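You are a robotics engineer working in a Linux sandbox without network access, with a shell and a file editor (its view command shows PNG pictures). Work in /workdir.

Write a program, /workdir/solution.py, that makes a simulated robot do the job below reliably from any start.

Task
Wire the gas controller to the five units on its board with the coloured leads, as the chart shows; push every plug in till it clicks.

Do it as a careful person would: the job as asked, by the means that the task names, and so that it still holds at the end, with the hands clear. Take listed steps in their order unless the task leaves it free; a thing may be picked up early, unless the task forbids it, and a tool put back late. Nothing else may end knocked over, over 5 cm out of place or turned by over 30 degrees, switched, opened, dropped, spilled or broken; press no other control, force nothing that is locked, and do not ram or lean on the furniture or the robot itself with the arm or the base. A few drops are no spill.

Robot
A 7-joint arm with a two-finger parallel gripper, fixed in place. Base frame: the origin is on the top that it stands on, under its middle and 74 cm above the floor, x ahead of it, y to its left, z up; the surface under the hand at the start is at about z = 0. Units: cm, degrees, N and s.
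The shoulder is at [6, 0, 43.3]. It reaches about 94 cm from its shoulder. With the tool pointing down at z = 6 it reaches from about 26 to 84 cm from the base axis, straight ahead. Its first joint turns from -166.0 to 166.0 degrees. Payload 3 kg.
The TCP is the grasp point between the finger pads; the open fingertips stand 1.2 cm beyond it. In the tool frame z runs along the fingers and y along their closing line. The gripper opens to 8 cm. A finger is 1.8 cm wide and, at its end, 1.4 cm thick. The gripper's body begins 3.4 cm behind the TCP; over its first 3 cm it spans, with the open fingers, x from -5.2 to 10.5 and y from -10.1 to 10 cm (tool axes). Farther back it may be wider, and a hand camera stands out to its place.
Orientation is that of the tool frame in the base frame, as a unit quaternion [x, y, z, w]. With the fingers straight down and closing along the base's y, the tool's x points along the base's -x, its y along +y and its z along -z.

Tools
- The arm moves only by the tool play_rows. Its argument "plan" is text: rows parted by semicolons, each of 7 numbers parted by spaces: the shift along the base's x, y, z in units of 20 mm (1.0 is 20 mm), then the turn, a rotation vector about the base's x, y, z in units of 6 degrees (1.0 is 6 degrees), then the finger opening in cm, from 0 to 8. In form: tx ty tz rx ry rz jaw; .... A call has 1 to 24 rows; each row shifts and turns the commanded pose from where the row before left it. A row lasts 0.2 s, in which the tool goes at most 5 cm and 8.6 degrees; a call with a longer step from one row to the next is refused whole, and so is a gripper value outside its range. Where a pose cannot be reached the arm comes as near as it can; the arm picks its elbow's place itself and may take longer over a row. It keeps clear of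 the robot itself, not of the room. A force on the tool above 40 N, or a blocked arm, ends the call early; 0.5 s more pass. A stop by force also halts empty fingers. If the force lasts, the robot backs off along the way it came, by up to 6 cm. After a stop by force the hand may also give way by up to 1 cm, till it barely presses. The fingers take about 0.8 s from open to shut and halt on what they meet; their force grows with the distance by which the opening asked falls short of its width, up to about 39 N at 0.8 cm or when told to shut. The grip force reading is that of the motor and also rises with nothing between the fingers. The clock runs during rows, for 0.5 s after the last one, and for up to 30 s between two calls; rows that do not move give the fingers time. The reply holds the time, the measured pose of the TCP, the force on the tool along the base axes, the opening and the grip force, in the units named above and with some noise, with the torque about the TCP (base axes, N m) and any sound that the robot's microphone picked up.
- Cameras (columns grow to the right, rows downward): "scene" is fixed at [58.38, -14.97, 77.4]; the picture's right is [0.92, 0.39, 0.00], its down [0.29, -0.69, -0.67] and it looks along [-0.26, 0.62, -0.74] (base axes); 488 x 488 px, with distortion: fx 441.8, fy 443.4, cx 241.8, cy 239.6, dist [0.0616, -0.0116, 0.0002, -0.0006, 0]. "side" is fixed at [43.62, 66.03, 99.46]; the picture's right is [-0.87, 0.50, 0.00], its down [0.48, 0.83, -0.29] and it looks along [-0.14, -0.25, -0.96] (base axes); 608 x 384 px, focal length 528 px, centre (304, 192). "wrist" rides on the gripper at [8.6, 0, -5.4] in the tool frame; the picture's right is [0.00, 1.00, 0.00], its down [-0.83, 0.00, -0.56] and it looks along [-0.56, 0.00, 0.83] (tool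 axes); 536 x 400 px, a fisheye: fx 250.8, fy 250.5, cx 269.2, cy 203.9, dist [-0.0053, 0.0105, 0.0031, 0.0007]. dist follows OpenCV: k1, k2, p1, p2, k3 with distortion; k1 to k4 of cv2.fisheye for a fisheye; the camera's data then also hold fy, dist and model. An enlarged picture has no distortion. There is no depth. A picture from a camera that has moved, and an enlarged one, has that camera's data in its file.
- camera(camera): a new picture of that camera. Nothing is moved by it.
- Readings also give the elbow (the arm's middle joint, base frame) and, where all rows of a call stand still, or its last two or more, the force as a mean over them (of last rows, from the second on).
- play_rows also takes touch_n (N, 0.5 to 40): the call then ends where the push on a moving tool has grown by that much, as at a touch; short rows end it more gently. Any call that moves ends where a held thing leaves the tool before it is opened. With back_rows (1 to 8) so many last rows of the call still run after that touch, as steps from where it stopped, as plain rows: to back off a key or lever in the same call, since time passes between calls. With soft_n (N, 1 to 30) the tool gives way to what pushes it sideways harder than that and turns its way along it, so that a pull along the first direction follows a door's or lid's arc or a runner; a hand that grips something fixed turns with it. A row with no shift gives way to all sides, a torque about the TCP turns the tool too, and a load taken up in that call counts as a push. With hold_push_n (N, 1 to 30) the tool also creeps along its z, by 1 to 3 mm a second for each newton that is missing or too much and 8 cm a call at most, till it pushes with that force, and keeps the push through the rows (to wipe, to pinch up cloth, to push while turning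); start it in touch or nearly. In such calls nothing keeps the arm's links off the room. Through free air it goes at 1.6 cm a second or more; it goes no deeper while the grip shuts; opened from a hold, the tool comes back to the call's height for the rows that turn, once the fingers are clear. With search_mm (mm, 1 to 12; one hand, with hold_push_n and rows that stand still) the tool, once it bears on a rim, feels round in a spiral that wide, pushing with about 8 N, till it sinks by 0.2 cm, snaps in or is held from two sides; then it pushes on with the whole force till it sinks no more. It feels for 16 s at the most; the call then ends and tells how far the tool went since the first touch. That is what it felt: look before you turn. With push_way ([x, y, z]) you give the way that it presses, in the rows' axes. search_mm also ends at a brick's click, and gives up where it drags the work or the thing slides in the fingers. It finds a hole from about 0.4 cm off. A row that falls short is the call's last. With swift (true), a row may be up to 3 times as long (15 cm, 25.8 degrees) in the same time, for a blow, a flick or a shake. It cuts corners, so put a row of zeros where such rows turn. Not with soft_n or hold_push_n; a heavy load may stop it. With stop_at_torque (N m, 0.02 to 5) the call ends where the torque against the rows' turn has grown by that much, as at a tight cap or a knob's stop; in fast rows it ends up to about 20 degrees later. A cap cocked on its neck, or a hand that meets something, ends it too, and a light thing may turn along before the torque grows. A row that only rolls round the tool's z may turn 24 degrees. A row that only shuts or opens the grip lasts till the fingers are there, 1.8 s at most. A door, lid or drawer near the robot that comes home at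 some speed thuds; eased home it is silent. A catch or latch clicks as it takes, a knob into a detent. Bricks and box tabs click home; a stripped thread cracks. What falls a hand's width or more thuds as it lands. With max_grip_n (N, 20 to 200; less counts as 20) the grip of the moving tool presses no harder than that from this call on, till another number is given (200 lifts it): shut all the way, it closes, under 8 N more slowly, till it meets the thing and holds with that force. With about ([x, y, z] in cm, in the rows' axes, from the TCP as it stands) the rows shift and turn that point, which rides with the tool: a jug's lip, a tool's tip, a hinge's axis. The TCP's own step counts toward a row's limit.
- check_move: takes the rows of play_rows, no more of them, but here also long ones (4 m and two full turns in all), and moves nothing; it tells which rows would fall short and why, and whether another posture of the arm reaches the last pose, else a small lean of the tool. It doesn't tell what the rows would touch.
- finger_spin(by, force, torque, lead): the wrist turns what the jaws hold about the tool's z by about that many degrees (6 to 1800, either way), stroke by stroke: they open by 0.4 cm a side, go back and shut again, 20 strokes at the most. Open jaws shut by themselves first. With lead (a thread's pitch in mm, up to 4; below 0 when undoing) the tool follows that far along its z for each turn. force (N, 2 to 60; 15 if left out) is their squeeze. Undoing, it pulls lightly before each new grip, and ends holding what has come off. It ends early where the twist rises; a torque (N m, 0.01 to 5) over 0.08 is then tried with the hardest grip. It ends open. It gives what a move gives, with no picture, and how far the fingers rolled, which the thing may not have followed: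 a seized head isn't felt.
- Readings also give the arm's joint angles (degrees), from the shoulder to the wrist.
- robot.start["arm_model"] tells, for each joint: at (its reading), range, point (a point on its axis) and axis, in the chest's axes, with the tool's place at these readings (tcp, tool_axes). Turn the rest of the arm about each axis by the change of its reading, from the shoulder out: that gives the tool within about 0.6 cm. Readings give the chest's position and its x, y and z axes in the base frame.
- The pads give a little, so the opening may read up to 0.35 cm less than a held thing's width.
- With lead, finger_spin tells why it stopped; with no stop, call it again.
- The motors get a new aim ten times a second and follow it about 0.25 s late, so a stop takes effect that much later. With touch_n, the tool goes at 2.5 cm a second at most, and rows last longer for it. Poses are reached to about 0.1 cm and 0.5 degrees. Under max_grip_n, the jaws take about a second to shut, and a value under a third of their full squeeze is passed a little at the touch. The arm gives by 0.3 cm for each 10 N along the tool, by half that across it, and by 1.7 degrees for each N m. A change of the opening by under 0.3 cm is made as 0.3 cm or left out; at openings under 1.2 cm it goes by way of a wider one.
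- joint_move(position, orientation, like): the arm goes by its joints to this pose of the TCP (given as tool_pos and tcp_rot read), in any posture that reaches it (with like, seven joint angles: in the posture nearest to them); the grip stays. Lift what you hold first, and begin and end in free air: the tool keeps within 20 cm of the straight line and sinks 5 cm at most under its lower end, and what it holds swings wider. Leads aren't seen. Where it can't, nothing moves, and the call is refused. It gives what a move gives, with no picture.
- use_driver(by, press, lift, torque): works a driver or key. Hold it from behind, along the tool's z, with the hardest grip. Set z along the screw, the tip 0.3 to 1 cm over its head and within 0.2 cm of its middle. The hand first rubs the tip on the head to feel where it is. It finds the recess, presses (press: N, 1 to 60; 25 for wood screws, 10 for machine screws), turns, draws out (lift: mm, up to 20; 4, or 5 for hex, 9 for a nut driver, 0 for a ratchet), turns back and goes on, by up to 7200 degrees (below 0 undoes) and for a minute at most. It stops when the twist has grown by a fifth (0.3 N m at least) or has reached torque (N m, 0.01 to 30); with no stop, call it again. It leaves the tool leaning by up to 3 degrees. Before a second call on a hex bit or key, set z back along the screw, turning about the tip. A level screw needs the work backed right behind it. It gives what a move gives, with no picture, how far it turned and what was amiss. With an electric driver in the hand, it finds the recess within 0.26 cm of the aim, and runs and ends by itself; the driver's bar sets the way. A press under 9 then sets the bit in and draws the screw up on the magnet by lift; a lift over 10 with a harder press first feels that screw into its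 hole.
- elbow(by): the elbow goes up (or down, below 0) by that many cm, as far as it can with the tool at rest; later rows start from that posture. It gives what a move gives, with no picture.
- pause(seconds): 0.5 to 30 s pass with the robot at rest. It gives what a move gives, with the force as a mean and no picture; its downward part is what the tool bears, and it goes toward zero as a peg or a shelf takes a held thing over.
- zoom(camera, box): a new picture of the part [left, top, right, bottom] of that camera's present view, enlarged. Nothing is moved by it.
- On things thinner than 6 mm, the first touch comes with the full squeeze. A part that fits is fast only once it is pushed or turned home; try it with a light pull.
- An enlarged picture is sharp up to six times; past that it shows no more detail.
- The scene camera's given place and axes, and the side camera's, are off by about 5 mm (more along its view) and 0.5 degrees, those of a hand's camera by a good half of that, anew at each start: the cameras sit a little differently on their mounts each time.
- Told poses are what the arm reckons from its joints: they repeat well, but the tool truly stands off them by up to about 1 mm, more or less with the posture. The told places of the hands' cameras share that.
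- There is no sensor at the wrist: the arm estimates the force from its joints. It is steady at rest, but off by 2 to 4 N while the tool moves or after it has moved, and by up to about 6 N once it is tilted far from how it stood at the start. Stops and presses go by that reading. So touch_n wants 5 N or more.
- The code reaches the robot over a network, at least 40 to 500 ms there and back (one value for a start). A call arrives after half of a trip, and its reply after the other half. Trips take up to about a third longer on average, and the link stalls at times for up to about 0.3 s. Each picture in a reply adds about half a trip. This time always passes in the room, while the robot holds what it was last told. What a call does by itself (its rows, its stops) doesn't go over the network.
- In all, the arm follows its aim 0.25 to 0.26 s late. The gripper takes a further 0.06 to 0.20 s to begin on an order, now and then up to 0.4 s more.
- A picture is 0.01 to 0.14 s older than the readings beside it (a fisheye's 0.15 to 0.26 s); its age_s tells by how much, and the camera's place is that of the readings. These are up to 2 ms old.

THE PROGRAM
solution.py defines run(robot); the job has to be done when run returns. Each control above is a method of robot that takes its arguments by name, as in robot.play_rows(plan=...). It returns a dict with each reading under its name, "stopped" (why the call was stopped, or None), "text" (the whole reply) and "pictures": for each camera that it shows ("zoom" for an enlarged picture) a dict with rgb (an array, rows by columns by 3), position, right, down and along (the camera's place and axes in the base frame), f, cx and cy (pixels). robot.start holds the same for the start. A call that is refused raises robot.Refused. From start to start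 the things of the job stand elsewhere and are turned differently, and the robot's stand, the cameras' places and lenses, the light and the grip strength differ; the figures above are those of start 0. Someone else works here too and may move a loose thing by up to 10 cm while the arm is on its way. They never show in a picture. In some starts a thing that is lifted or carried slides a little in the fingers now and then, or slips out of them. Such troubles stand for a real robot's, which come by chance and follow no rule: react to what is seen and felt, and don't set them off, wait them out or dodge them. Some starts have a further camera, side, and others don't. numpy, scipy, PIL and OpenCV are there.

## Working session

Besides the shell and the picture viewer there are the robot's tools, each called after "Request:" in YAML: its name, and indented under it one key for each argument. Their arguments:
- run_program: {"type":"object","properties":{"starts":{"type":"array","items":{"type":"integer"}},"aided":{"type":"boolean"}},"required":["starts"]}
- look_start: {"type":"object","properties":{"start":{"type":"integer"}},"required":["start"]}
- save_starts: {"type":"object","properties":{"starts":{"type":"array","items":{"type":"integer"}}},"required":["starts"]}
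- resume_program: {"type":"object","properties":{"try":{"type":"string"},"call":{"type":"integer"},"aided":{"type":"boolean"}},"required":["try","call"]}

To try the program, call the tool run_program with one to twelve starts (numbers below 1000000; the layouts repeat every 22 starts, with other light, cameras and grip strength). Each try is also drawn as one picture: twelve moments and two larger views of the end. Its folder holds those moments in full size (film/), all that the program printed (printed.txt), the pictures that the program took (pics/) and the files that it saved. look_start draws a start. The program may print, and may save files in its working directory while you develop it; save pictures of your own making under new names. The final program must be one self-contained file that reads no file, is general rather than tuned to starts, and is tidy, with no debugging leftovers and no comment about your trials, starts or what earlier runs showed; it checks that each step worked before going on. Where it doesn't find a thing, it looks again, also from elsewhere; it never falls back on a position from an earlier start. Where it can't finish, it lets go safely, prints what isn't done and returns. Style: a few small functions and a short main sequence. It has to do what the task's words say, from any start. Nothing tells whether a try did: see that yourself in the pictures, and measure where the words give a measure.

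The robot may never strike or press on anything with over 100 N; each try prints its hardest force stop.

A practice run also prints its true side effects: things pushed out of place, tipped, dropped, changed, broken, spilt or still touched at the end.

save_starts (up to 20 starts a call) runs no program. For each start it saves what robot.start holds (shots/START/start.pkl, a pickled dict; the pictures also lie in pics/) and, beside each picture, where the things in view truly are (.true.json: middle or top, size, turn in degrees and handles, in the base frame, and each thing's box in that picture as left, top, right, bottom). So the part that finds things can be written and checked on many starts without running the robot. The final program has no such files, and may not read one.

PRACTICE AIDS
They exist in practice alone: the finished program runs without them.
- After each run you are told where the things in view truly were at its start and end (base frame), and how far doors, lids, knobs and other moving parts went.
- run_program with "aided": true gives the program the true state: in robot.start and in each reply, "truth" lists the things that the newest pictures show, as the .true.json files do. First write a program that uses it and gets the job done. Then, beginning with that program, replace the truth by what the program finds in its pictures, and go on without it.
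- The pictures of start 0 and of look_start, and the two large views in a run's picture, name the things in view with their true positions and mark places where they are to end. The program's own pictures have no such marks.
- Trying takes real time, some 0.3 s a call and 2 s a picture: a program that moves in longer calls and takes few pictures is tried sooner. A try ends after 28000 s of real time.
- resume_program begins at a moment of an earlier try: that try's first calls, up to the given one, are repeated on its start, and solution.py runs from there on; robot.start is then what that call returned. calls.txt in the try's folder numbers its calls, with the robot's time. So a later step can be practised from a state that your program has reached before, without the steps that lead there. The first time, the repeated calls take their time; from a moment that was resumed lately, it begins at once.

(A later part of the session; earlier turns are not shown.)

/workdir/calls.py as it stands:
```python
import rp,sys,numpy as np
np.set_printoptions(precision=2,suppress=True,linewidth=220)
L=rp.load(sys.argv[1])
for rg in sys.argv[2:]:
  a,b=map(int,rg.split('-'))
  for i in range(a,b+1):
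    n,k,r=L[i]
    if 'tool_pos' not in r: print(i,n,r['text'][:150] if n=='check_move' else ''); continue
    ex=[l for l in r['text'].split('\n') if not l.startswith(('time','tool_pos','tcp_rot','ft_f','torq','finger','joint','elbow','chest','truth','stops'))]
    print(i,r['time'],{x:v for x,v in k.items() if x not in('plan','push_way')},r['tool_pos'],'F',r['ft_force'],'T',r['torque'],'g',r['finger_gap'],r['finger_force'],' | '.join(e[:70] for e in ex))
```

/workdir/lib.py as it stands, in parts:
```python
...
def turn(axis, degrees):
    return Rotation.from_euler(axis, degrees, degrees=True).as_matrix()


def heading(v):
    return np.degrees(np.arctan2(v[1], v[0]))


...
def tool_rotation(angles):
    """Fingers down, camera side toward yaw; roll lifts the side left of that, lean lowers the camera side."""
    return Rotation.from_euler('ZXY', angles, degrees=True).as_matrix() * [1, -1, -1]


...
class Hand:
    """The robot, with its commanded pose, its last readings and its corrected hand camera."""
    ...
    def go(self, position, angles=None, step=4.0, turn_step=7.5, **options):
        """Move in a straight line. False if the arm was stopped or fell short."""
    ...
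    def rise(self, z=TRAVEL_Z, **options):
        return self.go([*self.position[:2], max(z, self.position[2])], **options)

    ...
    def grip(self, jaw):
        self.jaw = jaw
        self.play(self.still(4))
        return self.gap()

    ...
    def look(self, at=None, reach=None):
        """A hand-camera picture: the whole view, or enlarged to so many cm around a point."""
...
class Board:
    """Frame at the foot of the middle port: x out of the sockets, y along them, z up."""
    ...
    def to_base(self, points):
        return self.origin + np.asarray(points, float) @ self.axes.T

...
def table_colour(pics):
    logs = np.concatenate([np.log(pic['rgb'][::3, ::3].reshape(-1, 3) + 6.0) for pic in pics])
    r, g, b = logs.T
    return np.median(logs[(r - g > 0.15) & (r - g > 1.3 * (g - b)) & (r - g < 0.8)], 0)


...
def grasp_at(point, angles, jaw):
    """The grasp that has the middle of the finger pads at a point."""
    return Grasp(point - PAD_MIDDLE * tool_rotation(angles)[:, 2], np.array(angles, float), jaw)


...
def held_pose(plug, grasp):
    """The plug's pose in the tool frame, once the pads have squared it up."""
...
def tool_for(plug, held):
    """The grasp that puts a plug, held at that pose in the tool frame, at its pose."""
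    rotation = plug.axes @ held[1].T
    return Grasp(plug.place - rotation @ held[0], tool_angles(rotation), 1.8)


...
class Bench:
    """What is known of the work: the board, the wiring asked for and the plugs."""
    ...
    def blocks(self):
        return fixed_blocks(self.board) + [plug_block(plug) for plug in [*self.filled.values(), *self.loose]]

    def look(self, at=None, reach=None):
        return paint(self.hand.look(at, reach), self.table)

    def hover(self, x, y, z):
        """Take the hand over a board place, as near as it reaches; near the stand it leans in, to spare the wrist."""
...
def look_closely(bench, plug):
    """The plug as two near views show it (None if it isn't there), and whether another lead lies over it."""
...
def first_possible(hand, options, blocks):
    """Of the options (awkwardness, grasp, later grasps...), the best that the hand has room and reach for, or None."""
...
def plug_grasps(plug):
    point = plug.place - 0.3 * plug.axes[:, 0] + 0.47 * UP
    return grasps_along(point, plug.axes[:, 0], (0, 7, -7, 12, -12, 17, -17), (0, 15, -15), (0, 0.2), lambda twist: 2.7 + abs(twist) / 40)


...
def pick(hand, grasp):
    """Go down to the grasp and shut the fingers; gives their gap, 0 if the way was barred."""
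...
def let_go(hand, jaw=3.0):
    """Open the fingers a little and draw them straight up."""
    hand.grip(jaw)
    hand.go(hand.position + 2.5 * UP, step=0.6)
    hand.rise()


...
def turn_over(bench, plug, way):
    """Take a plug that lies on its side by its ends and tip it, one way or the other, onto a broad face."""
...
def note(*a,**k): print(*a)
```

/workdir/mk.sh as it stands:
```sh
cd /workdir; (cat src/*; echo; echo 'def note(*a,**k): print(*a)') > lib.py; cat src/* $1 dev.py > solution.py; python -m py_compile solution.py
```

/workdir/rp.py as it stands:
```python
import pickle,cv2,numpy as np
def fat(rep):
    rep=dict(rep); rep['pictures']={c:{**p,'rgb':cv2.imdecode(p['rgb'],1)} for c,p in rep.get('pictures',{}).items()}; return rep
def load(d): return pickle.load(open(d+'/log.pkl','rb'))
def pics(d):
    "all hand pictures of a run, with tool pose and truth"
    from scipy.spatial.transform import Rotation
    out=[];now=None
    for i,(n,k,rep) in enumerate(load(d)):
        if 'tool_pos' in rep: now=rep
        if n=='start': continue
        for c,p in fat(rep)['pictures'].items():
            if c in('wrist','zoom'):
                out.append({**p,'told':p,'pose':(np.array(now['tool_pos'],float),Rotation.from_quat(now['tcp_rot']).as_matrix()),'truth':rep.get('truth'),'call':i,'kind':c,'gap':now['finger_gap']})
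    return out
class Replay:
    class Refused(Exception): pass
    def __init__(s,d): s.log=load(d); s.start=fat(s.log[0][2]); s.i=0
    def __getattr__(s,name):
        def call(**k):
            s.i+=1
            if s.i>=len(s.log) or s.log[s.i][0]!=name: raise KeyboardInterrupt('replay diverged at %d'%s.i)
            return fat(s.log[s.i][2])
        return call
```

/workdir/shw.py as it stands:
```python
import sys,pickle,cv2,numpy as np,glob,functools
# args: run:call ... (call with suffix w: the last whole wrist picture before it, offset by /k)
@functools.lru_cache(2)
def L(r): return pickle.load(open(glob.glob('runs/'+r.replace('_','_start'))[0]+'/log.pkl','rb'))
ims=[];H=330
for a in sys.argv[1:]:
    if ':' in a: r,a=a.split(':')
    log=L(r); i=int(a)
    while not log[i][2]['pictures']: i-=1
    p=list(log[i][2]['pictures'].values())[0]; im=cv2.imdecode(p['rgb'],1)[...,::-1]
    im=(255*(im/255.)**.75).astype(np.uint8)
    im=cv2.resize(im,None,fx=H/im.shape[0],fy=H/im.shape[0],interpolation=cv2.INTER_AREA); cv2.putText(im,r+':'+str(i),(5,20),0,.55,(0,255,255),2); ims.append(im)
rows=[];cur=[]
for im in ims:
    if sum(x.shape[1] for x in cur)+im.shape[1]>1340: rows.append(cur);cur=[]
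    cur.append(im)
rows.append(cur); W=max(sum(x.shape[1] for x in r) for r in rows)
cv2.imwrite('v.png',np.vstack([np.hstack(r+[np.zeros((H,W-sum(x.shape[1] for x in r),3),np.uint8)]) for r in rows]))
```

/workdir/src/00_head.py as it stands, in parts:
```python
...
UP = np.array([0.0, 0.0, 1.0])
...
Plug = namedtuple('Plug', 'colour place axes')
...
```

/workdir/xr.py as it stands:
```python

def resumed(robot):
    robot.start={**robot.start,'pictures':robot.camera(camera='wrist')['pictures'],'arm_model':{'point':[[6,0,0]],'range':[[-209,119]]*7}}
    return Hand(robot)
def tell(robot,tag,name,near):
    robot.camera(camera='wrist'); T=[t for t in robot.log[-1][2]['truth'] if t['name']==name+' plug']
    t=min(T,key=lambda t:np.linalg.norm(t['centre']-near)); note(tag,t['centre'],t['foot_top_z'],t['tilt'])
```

View /workdir/v.png

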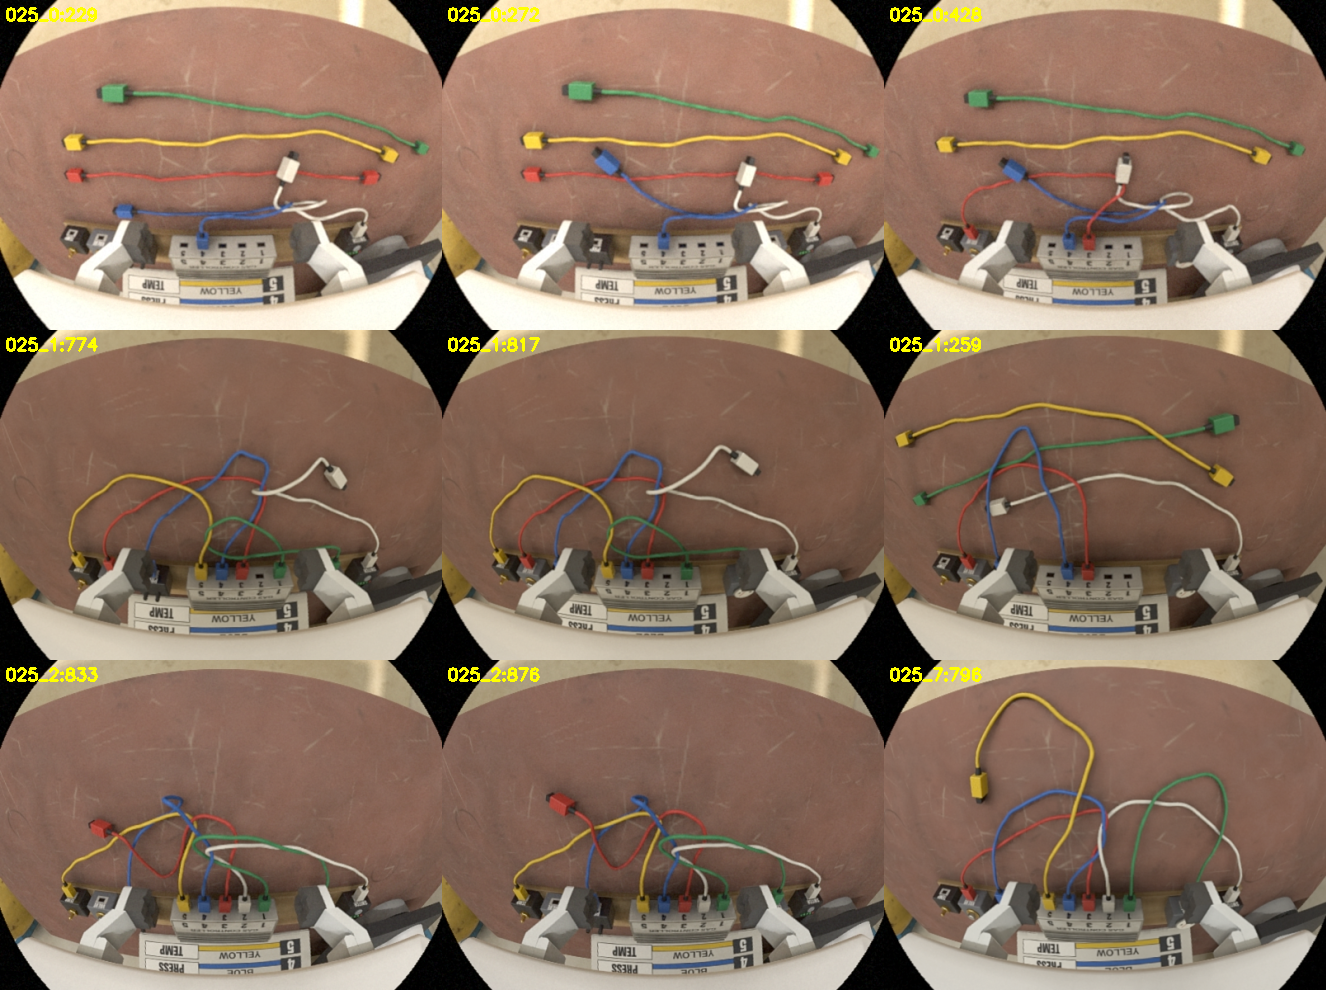

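```bash
cd /workdir && grep -n -e ' board ' runs/025_start7/notes.txt; awk '$1>=396 && $1<=446' runs/025_start7/notes.txt | sed 's/  */ /g' | cut -c1-170; awk '$1>=796 && $1<=842' runs/025_start7/notes.txt | sed 's/  */ /g' | cut -c1-170; python - <<'EOF'
import pickle
log=pickle.load(open('/workdir/runs/025_start7/log.pkl','rb'))
for i in (796,798,802,822,823):
    print(i,log[i][0],[t for t in log[i][2].get('truth',[]) if t['name']=='yellow plug'][-1:])
EOF
```

```text
1:18 board [ 50.12 -19.97   0.  ] -89.65 [ 0.19 -0.23  0.13  0.02 -0.17 -0.13]
398 loose g(23,18) g(19,-29) y(14,14) 
398 == yellow to 30 2
402 close yellow m0.59 err [-0.19 -0.08 0.06] yaw 2.9 pitch 0.2/89 z1.2
414 grasp [-62.49 12. -12.23] gap 1.52 [ 2.8 -1.6 5.7] cover 0.00 
428 turn over [array([-64.15, 0. , 22. ]), array([-64.15, 0. , -44. ])] err [-0.17 -0. 0.06] yaw 127.8 pitch -0.3/90 z0.9
433 ends 2.67 [ 1.1 -2.3 3.5] [ 0.04 -0.03 0.09]
435 ! row 15: the arm was blocked (forearm on something outside) [0.8, -3.8, 0.6] [ 63.5 -32.8 5.4]
445 loose g(23,18) g(19,-29) y(13,14) 
445 == yellow to 30 3
798 loose y(21,13) 
798 == yellow to 30 10
802 close yellow m0.69 err [ 0.13 -0.15 0.19] yaw 33.3 pitch 2.7/90 z0.9
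809 grasp [-17.04 0. 10.7 ] gap 1.53 [ 0.3 -3.2 0.3] cover 0.00 
824 turn over [array([-13.11, 0. , -44. ]), array([-13.11, 0. , 22. ])] err [ 0.21 -0.07 -0.11] yaw 36.9 pitch -1.1/90 z0.9
829 ends 2.68 [ 0.1 -2.1 -0.7] [0.04 0.01 0.02]
831 rolled 2.68
832 ! row 5: TOUCH [2.4, -2.8, 2.1] [ 60.4 -40.1 3.3]
842 loose y(20,10) 
842 == yellow to 30 11
796 camera [{'name': 'yellow plug', 'centre': [63.4, -40.4, 0.9], 'size': [1.8, 1.6, 4.4], 'yaw': -50.0, 'tilt': 90, 'foot_top_z': [0.0, 1.8]}]
798 camera [{'name': 'yellow plug', 'centre': [63.4, -40.4, 0.9], 'size': [1.8, 1.6, 4.4], 'yaw': -50.0, 'tilt': 90, 'foot_top_z': [0.0, 1.8]}]
802 zoom [{'name': 'yellow plug', 'centre': [63.4, -40.4, 0.9], 'size': [1.8, 1.6, 4.4], 'yaw': -50.0, 'tilt': 90, 'foot_top_z': [0.0, 1.8]}]
822 zoom [{'name': 'yellow plug', 'centre': [59.6, -39.8, 0.9], 'size': [1.8, 1.6, 4.4], 'yaw': -50.0, 'tilt': 90, 'foot_top_z': [0.0, 1.8]}]
823 check_move [{'name': 'yellow plug', 'centre': [59.6, -39.8, 0.9], 'size': [1.8, 1.6, 4.4], 'yaw': -50.0, 'tilt': 90, 'foot_top_z': [0.0, 1.8]}]
```

```bash
cd /workdir && cat > x4.py <<'EOF'

def resumed(robot,origin,yaw,err):
    robot.start={**robot.start,'pictures':robot.camera(camera='wrist')['pictures'],'arm_model':{'point':[[6,0,0]],'range':[[-209,119]]*7}}
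    hand=Hand(robot); hand.mount_error=np.array(err); board=Board(origin,yaw); board.units=[-25.5,-16.5,15,22.5,30]; board.ports=[-6.4,-3.2,0,3.2,6.4]
    hand.rise(); hand.go(board.to_base([22,4,18]),(yaw,0,0))
    return Bench(hand,board,table_colour([hand.look()]),{})
def tell(robot,tag,name,near,cam='wrist'):
    robot.camera(camera=cam); T=[t for t in robot.log[-1][2]['truth'] if t['name']==name+' plug']
    t=min(T,key=lambda t:np.linalg.norm(t['centre']-near)); note(tag,t['centre'],t['foot_top_z'],t['tilt'],t['yaw']); return np.array(t['centre'])
def run(robot):
    bench=resumed(robot,(50.12,-19.97,0),-89.65,[0.19,-0.23,0.13,0.02,-0.17,-0.13]); hand=bench.hand
    plug=Plug('yellow',np.array([59.6,-39.8,.8]),np.eye(3))
    for side,leans,dz,wait in ((-1,(-44,22),0,0),(-1,(22,-44),0,0),(-1,(-44,26),-.15,10),(-1,(26,-44),-.15,10)):
        plug,_=look_closely(bench,plug); note('plug',heading(plug.axes[:,0]),err=plug)
        angles=[np.array([heading(plug.axes[:,0])+90*side,0,l]) for l in leans]
        a,b=[grasp_at([*plug.place[:2],z]-1.45*tool_rotation(a)[:,2],a,4.0) for a,z in zip(angles,(.9,1.1+dz))]
        note('gap',pick(hand,a)); tell(robot,' held','yellow',plug.place); hand.look(plug.place,4)
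        hand.go(hand.position+UP,step=.5); hand.go(b.position+UP,b.angles,turn_step=5); tell(robot,' rolled','yellow',plug.place); hand.look(plug.place,4)
        hand.go(b.position,step=.3,touch_n=8)
        if wait: robot.pause(seconds=wait)
        tell(robot,' down','yellow',plug.place); hand.look(plug.place,4)
        hand.grip(4.4); tell(robot,' open','yellow',plug.place); hand.look(plug.place,4)
        let_go(hand,4.4); tell(robot,' left','yellow',plug.place,'scene'); hand.jaw=8
EOF
sh mk.sh x4.py
```

```text
(no output)
```

Request:
resume_program:
  try: "025_start7"
  call: 822
  aided: true

```text
start 7: the program ran to its end; ended at 1546 s after 105 calls; force stops 2, the hardest at 48 N; side effects: none; picture: runs/026_start7/film.png
truly, at the start (base frame, cm): white lead middle [58.8, -34.5, 0.3]; white plug middle [34.9, -34.9, 0.8], turned 91.0 degrees; white plug middle [82.6, -34.0, 0.8], turned -89.0 degrees; green lead middle [44.1, -40.5, 0.3]; green plug middle [20.2, -39.4, 0.8], turned 87.0 degrees; green plug middle [67.9, -42.7, 0.8], turned -95.0 degrees; blue lead middle [53.6, -23.9, 0.3]; blue plug middle [29.7, -23.6, 0.8], turned 89.0 degrees; blue plug middle [77.5, -24.1, 0.8], turned -91.0 degrees; red lead middle [51.8, -28.7, 0.3]; red plug middle [27.9, -28.9, 0.8], turned 90.0 degrees; red plug middle [75.7, -28.6, 0.8], turned -90.0 degrees; yellow lead middle [52.7, -41.3, 0.4]; yellow plug middle [30.3, -43.9, 0.8], turned 76.0 degrees; yellow plug middle [75.2, -35.6, 0.8], turned -88.0 degrees
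truly, at the end (base frame, cm): white lead middle [38.0, -32.2, 1.5]; white plug middle [24.5, -21.1, 3.4], turned 1.0 degrees; white plug middle [46.8, -21.2, 3.4], turned 2.0 degrees; green lead middle [37.3, -33.6, 1.6]; green plug middle [33.5, -21.1, 3.4], turned -1.0 degrees; green plug middle [43.6, -21.1, 3.4], turned 0.0 degrees; blue lead middle [55.6, -32.6, 1.6]; blue plug middle [53.1, -21.2, 3.4], turned -3.0 degrees; blue plug middle [64.9, -21.2, 3.4], turned -1.0 degrees; red lead middle [57.3, -31.1, 1.4]; red plug middle [50.0, -21.3, 3.4], turned -1.0 degrees; red plug middle [72.4, -21.2, 3.4], turned -3.0 degrees; yellow lead middle [52.6, -39.7, 1.4]; yellow plug middle [56.4, -21.1, 3.4], turned -1.0 degrees; yellow plug middle [61.4, -40.3, 0.9], turned -57.0 degrees
```

```bash
cd /workdir; sed 's/  */ /g' runs/026_start7/notes.txt | cut -c1-120; python - <<'EOF'
import pickle
log=pickle.load(open('/workdir/runs/026_start7/log.pkl','rb'))
print([i for i,l in enumerate(log) if l[0]=='zoom'])
EOF
```

```text
8 plug 76.91832099135165 err [ 0.19 -0.09 -0.05] yaw 36.9 pitch -0.7/90 z0.9
13 gap 2.68
14 held [60.0, -39.7, 0.9] [0.0, 1.8] 89 -84.0
18 rolled [59.9, -39.8, 1.6] [0.4, 2.7] 89 167.0
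20 ! row 5: TOUCH [1.7, -2.1, 1.6] [ 60.4 -40.1 3.3]
21 down [59.9, -39.8, 1.1] [0.0, 2.2] 90 167.0
24 open [60.1, -39.7, 0.9] [0.0, 1.8] 90 -52.0
29 left [60.1, -39.7, 0.9] [0.0, 1.8] 90 -52.0
33 plug 78.45311369598792 err [ 0.24 -0.15 0.06] yaw 40.5 pitch 3.1/90 z0.9
38 gap 2.68
39 held [60.0, -39.6, 0.9] [0.0, 1.9] 88 -101.0
43 rolled [59.9, -39.5, 1.8] [0.6, 2.9] 89 -13.0
45 ! row 5: TOUCH [-2.6, -2.8, 1.7] [ 58.8 -39.6 2.9]
46 down [60.0, -39.5, 1.1] [0.0, 2.3] 89 -13.0
49 open [61.6, -40.4, 0.9] [0.0, 1.8] 90 -55.0
54 left [61.6, -40.4, 0.9] [0.0, 1.8] 90 -55.0
58 plug 65.6377375864578 err [ 0.19 -0.09 0.17] yaw 30.6 pitch 2.6/90 z0.9
63 gap 2.67
64 held [62.1, -40.4, 0.9] [0.0, 1.8] 90 -113.0
68 rolled [61.8, -40.5, 1.5] [0.4, 2.6] 91 156.0
70 ! row 4: TOUCH [2.9, -1.9, 0.8] [ 62.2 -40.9 3.3]
72 down [61.8, -40.4, 1.1] [0.0, 2.2] 90 156.0
75 open [61.2, -40.3, 0.9] [0.0, 1.8] 90 -56.0
80 left [61.2, -40.3, 0.9] [0.0, 1.8] 90 -56.0
84 plug 69.68714236643176 err [ 0.27 -0.12 -0.03] yaw 35.7 pitch 1.8/90 z0.9
88 ! w 4 (row 4: the arm is stretched; short by 0.4 cm and 0.0 degrees) [2.9, -2.1, 0.4] [ 62. -40.6 4.3]
88 gap 0
89 held [61.2, -40.3, 0.9] [0.0, 1.8] 90 -56.0
93 rolled [61.2, -40.3, 0.9] [0.0, 1.8] 90 -56.0
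97 down [61.4, -40.3, 0.9] [0.0, 1.9] 88 -109.0
100 open [61.4, -40.3, 0.9] [0.0, 1.8] 90 -57.0
105 left [61.4, -40.3, 0.9] [0.0, 1.8] 90 -57.0
[6, 8, 15, 19, 22, 25, 31, 33, 40, 44, 47, 50, 56, 58, 65, 69, 73, 76, 82, 84, 90, 94, 98, 101]
```

```bash
cd /workdir && python shw.py 026_7:15 19 22 25 40 44 47 50 65 69 73 76
```

```text
(no output)
```

View /workdir/v.png

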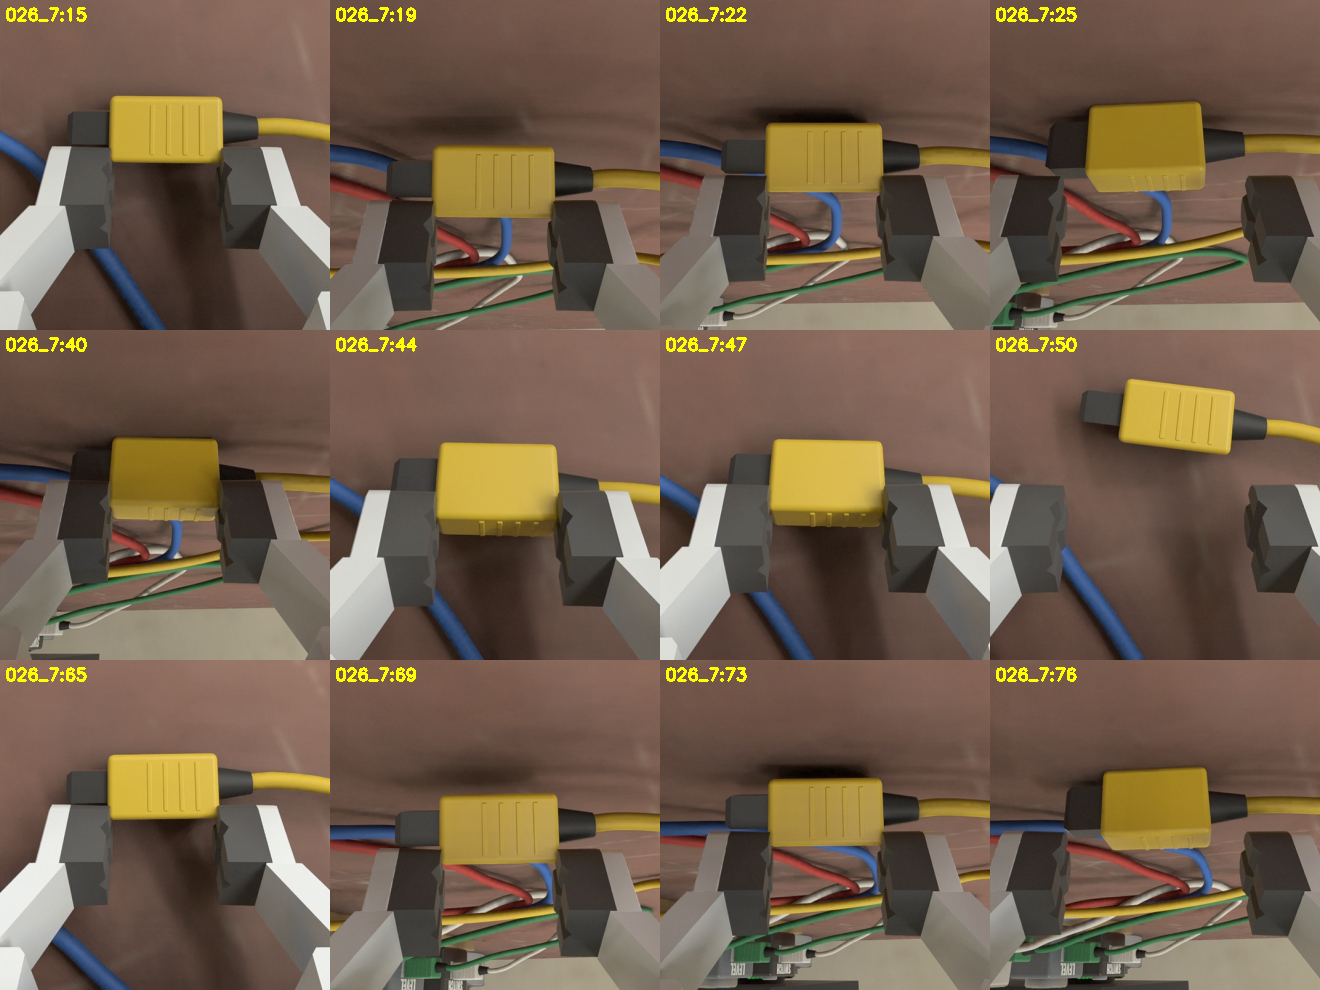

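```bash
cd /workdir && python - <<'EOF'
s=open('x4.py').read(); open('xr.py','w').write(s[:s.index('def run(robot):')])
open('x4.py','w').write(s[:s.index('def run(robot):')]+'''def run(robot):
    bench=resumed(robot,(50.12,-19.97,0),-89.65,[0.19,-0.23,0.13,0.02,-0.17,-0.13]); hand,board=bench.hand,bench.board
    plug=Plug('yellow',np.array([59.6,-39.8,.8]),np.eye(3))
    def overview():
        hand.jaw=8; bench.hover(20,-5,22); hand.look()
    def move(u,v,head):
        nonlocal plug
        plug,_=look_closely(bench,plug); new=Plug('yellow',board.to_base([u,v,.9]),turn('z',board.yaw+head))
        opts=[(c,g,tool_for(new,held_pose(plug,g))) for c,g in plug_grasps(plug)]
        a,b=first_possible(hand,opts,bench.blocks()); gap=pick(hand,a); note('move gap',gap,a.angles,b.angles)
        hand.go(hand.position+5*UP); hand.go(b.position+5*UP,b.angles,step=2); hand.go(b.position+.1*UP,step=.5,touch_n=8)
        let_go(hand,4); plug=new; overview(); plug=plug._replace(place=tell(robot,' laid','yellow',plug.place))
    def roll(way):
        nonlocal plug
        turn_over(bench,plug,way); overview(); plug=plug._replace(place=tell(robot,' turned','yellow',plug.place))
    for u,v,head in ((22,-27,-75),(20,-15,-90),(20,20,90)):
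        move(u,v,head)
        for way in (1,-1):
            if plug.place[2]>.85: roll(way)
''')
EOF
sh mk.sh x4.py
```

```text
(no output)
```

Request:
resume_program:
  try: "025_start7"
  call: 822
  aided: true

```text
start 7: the program ran to its end; ended at 1624 s after 145 calls; force stops 0; side effects: none; picture: runs/027_start7/film.png
truly, at the start (base frame, cm): white lead middle [58.8, -34.5, 0.3]; white plug middle [34.9, -34.9, 0.8], turned 91.0 degrees; white plug middle [82.6, -34.0, 0.8], turned -89.0 degrees; green lead middle [44.1, -40.5, 0.3]; green plug middle [20.2, -39.4, 0.8], turned 87.0 degrees; green plug middle [67.9, -42.7, 0.8], turned -95.0 degrees; blue lead middle [53.6, -23.9, 0.3]; blue plug middle [29.7, -23.6, 0.8], turned 89.0 degrees; blue plug middle [77.5, -24.1, 0.8], turned -91.0 degrees; red lead middle [51.8, -28.7, 0.3]; red plug middle [27.9, -28.9, 0.8], turned 90.0 degrees; red plug middle [75.7, -28.6, 0.8], turned -90.0 degrees; yellow lead middle [52.7, -41.3, 0.4]; yellow plug middle [30.3, -43.9, 0.8], turned 76.0 degrees; yellow plug middle [75.2, -35.6, 0.8], turned -88.0 degrees
truly, at the end (base frame, cm): white lead middle [38.0, -32.2, 1.5]; white plug middle [24.5, -21.1, 3.4], turned 1.0 degrees; white plug middle [46.8, -21.2, 3.4], turned 2.0 degrees; green lead middle [37.3, -33.6, 1.6]; green plug middle [33.5, -21.1, 3.4], turned -1.0 degrees; green plug middle [43.6, -21.1, 3.4], turned 1.0 degrees; blue lead middle [55.6, -32.6, 1.6]; blue plug middle [53.1, -21.2, 3.4], turned -3.0 degrees; blue plug middle [64.9, -21.2, 3.4], turned -1.0 degrees; red lead middle [57.3, -31.1, 1.4]; red plug middle [50.0, -21.3, 3.4], turned -1.0 degrees; red plug middle [72.4, -21.2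, 3.4], turned -3.0 degrees; yellow lead middle [59.1, -41.5, 1.2]; yellow plug middle [56.4, -21.1, 3.4], turned 0.0 degrees; yellow plug middle [73.0, -44.3, 0.9], turned -71.0 degrees
```

```bash
cd /workdir; sed 's/  */ /g; s/array//g' runs/027_start7/notes.txt | cut -c1-100; python shw.py $(grep -e laid -e turned runs/027_start7/notes.txt | awk '{print "027_7:"$1}')
```

```text
14 move gap 1.53 [-103.18 0. 6.38] [15.35 0. 8. ]
25 laid [23.1, -42.2, 1.0] [-0.1, 2.1] 86 24.0
31 turn over [([-244.76, 0. , -44. ]), ([-244.76, 0. , 22. ])] err [-0.06 0.03 0.02] yaw 91.2 pitch 
36 ends 2.67 [ 0.3 -3. -0.5] [-0. -0.02 0.04]
38 rolled 2.67
45 turned [23.9, -43.7, 1.0] [-0.1, 2.0] 86 35.0
50 turn over [([-233.04, 0. , 22. ]), ([-233.04, 0. , -44. ])] err [-0.11 0.03 -0.01] yaw 92.0 pitch
55 ends 2.68 [ 1.3 -2.7 2.4] [ 0.02 0.01 -0.03]
57 rolled 2.68
64 turned [23.7, -43.4, 1.0] [-0.1, 2.1] 86 34.0
74 move gap 1.53 [-143.01 0. -9.96] [-179.65 0. -12. ]
83 laid [34.8, -39.9, 1.1] [-0.1, 2.3] 86 -74.0
88 turn over [([-88.85, 0. , 22. ]), ([-88.85, 0. , -44. ])] err [-0.06 -0.03 0.06] yaw 165.2 pitch 
93 ends 2.69 [-2.6 -3.1 0.5] [ 0.02 0.04 -0.01]
95 rolled 2.69
96 ! row 3: the arm was blocked (forearm on something outside) [2.7, -3.7, -0.4] [ 35.2 -38.4 3.5]
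102 turned [34.6, -38.7, 0.8] [0.0, 1.6] 90 -98.0
112 move gap 1.72 [171.9 0. -12.15] [ 0.35 0. -12. ]
123 laid [73.0, -44.3, 0.9] [0.0, 1.8] 90 -71.0
131 turn over None err [ 0.29 -0.09 -0.02] yaw 25.4 pitch 3.5/90 z0.9
134 turned [73.0, -44.3, 0.9] [0.0, 1.8] 90 -71.0
142 turn over None err [ 0.45 -0.22 -0.55] yaw 26.6 pitch 3.2/90 z0.9
145 turned [73.0, -44.3, 0.9] [0.0, 1.8] 90 -71.0
```

View /workdir/v.png

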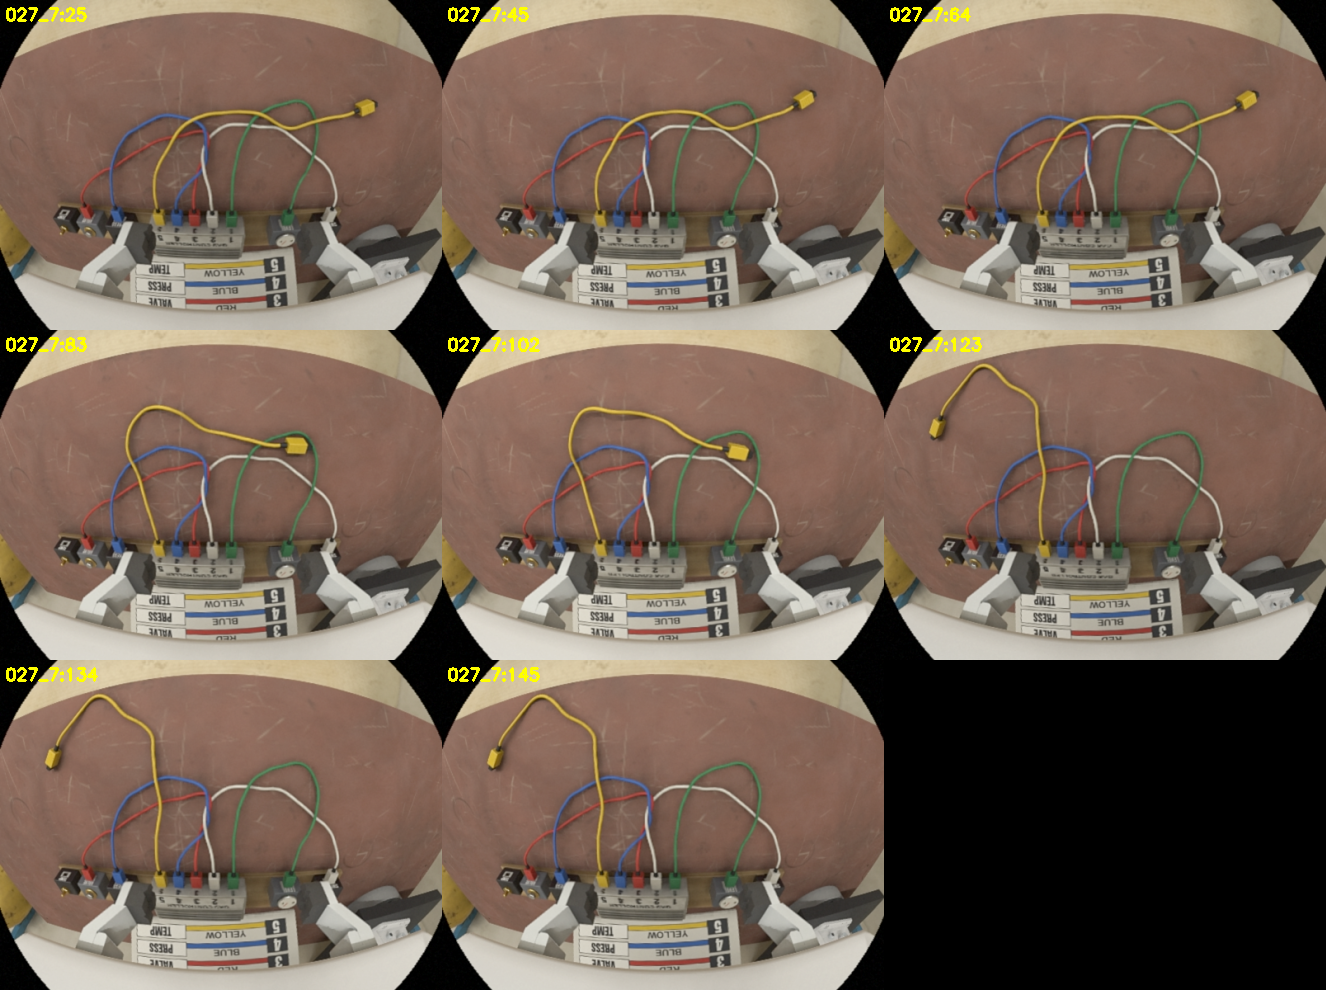

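```bash
cd /workdir && awk '$1>=277 && $1<=402' runs/025_start7/notes.txt | grep -v -e '!' -e rock -e blocked | sed 's/  */ /g' | cut -c1-110; python shw.py 025_7:22 275 317 352 396 443
```

```text
277 loose g(23,18) y(24,-20) y(16,25) g(19,-29) 
277 == yellow to 30 0
281 close yellow m1.00 err [ 0.16 -0.01 0.18] yaw 1.0 pitch -0.8/90 z0.8
288 grasp [-63.4 0. 7.17] gap 1.71 [ 0.4 -1.4 3.1] cover 0.00 
293 hold yellow m1.00 [ 0.01 0.02 -0.16] err [ 0.17 -0.14 0.01] yaw 0.4 pitch 0.2/91 z10.8
298 hold yellow m1.00 [-0.01 0.02 0.03] err [ 0.12 -0.1 0.05] yaw 0.4 pitch 0.1/91 z10.8
303 hold yellow m1.00 [-0. -0.01 -0. ] err [ 0.18 -0.13 -0.01] yaw 0.1 pitch -0.1/90 z10.9
319 loose g(23,18) y(25,-10) g(19,-29) y(16,14) 
319 == yellow to 6 0
323 close yellow m0.96 err [ 0.03 -0.11 0.02] yaw 0.0 pitch 0.3/90 z0.8
330 grasp [23.67 0. 8.29] gap 1.72 [ 0.8 -3.4 1.9] cover 0.00 
335 hold yellow m0.97 [ 0.15 0.04 -0.03] err [ 0.19 -0.09 -0.06] yaw 0.3 pitch 0.7/95 z11.0
341 push [-0.2 -0.09 0.06] 1 [ -31. 45. 6. 119. 0. 18. -117.]
354 loose g(23,18) g(19,-29) y(17,16) 
354 == yellow to 30 1
358 close yellow m1.00 err [ 0.25 -0.02 -0.05] yaw 0.3 pitch -4.3/86 z0.9
365 grasp [-36.03 0. 3.66] gap 1.73 [ 1.8 -2.7 1.8] cover 0.00 
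370 hold yellow m1.00 [-0.03 0.01 -0. ] err [ 0.1 -0.17 0.07] yaw 0.5 pitch 0.7/93 z10.9
375 hold yellow m1.00 [-0. 0.02 0.04] err [ 0.12 -0.13 0.05] yaw 0.5 pitch 0.7/92 z11.0
380 hold yellow m1.00 [-0.05 0.04 -0.1 ] err [ 0.1 -0.15 0.03] yaw 0.4 pitch 0.6/92 z10.9
398 loose g(23,18) g(19,-29) y(14,14) 
398 == yellow to 30 2
402 close yellow m0.59 err [-0.19 -0.08 0.06] yaw 2.9 pitch 0.2/89 z1.2
```

View /workdir/v.png

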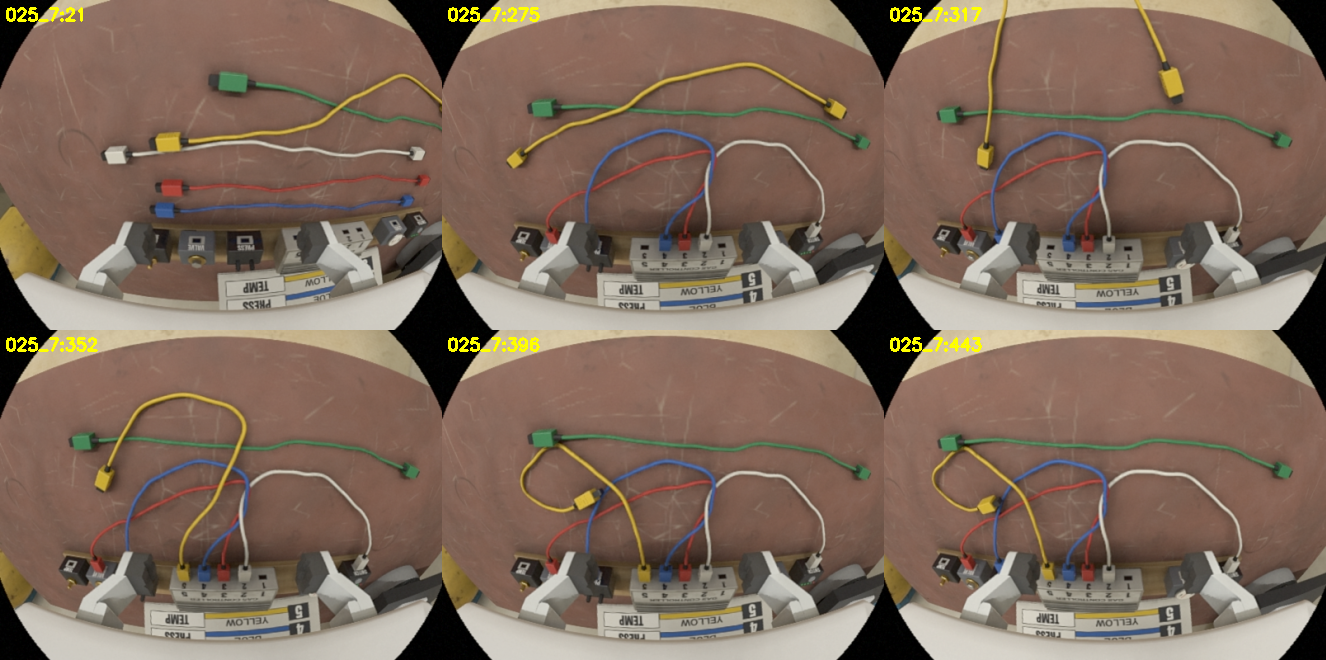

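```bash
cd /workdir && python calls.py runs/025_start5 283-293 | cut -c1-100; grep -h -e "^3[0-3][0-9] " runs/025_start5/notes.txt | cut -c1-100; python shw.py 025_5:277 290 292 294 319 325 025_2:257 025_4:374 025_1:201 207
```

```text
283 462.8 {} [34.85, 52.26, 1.28] F [-0.3, -2.1, 0.2] T [0.19, 0.01, -0.2] g 0.3 31.3 mean force: [-
284 464.3 {} [34.82, 52.23, 4.76] F [-0.8, -1.4, -0.4] T [0.21, -0.11, -0.34] g 0.3 31.6 mean force:
285 468.9 {'touch_n': 8} [35.18, 43.36, 4.84] F [-1.5, 1.6, 0.0] T [0.12, -0.08, -0.32] g 0.3 32.0 s
286 470.7 {'touch_n': 8} [35.31, 43.41, 2.83] F [-2.8, 2.1, 1.0] T [-0.01, -0.09, -0.19] g 0.3 32.4 
287 472.6 {} [35.05, 43.63, 2.85] F [-6.4, 4.0, 1.2] T [-0.01, -0.1, -0.25] g 1.85 0.1 mean force: [
288 474.6 {} [35.03, 43.5, 5.22] F [-6.9, 4.8, -1.5] T [0.26, 0.1, -0.19] g 1.85 0.1 mean force: [-7
289 476.0 {} [34.33, 43.68, 11.39] F [-19.4, 10.1, -11.9] T [0.41, 0.52, -0.21] g 1.7 0.1 mean force
290 483.3 {} [32.5, 44.04, 10.46] F [-27.5, 5.1, -10.5] T [0.44, 1.04, -0.16] g 7.6 0.0 mean force: 
291 484.2 {} [31.98, 43.49, 10.58] F [-8.3, 1.9, -4.2] T [0.1, 0.18, -0.22] g 7.42 0.1 stopped in ro
292 camera 
293 485.8 {} [33.24, 42.84, 11.84] F [0.2, -0.9, 1.0] T [0.06, -0.02, -0.26] g 7.5 0.0 stopped in ro
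300 close white m0.79 covered err [0.   0.01 0.05] yaw 0.8 pitch -1.9/90 z0.8
308 tow 32 [-136.16    0.      0.  ] gap 0.33 to [16.    2.25  0.8 ] [ 24.16 -30.03   0.52]
310    ! row 2: TOUCH [-4.4, -0.8, -0.9] [34.9 20.2  4.8]
321 loose g(24,-32) g(23,15) y(19,-23) y(19,24) w(-0,-41) 
321 == white to -3 2
325 not there 0
332 loose g(23,15) g(24,-32) y(19,24) y(19,-23) w(0,-38) 
332 == white to -3 3
336 not there 0
```

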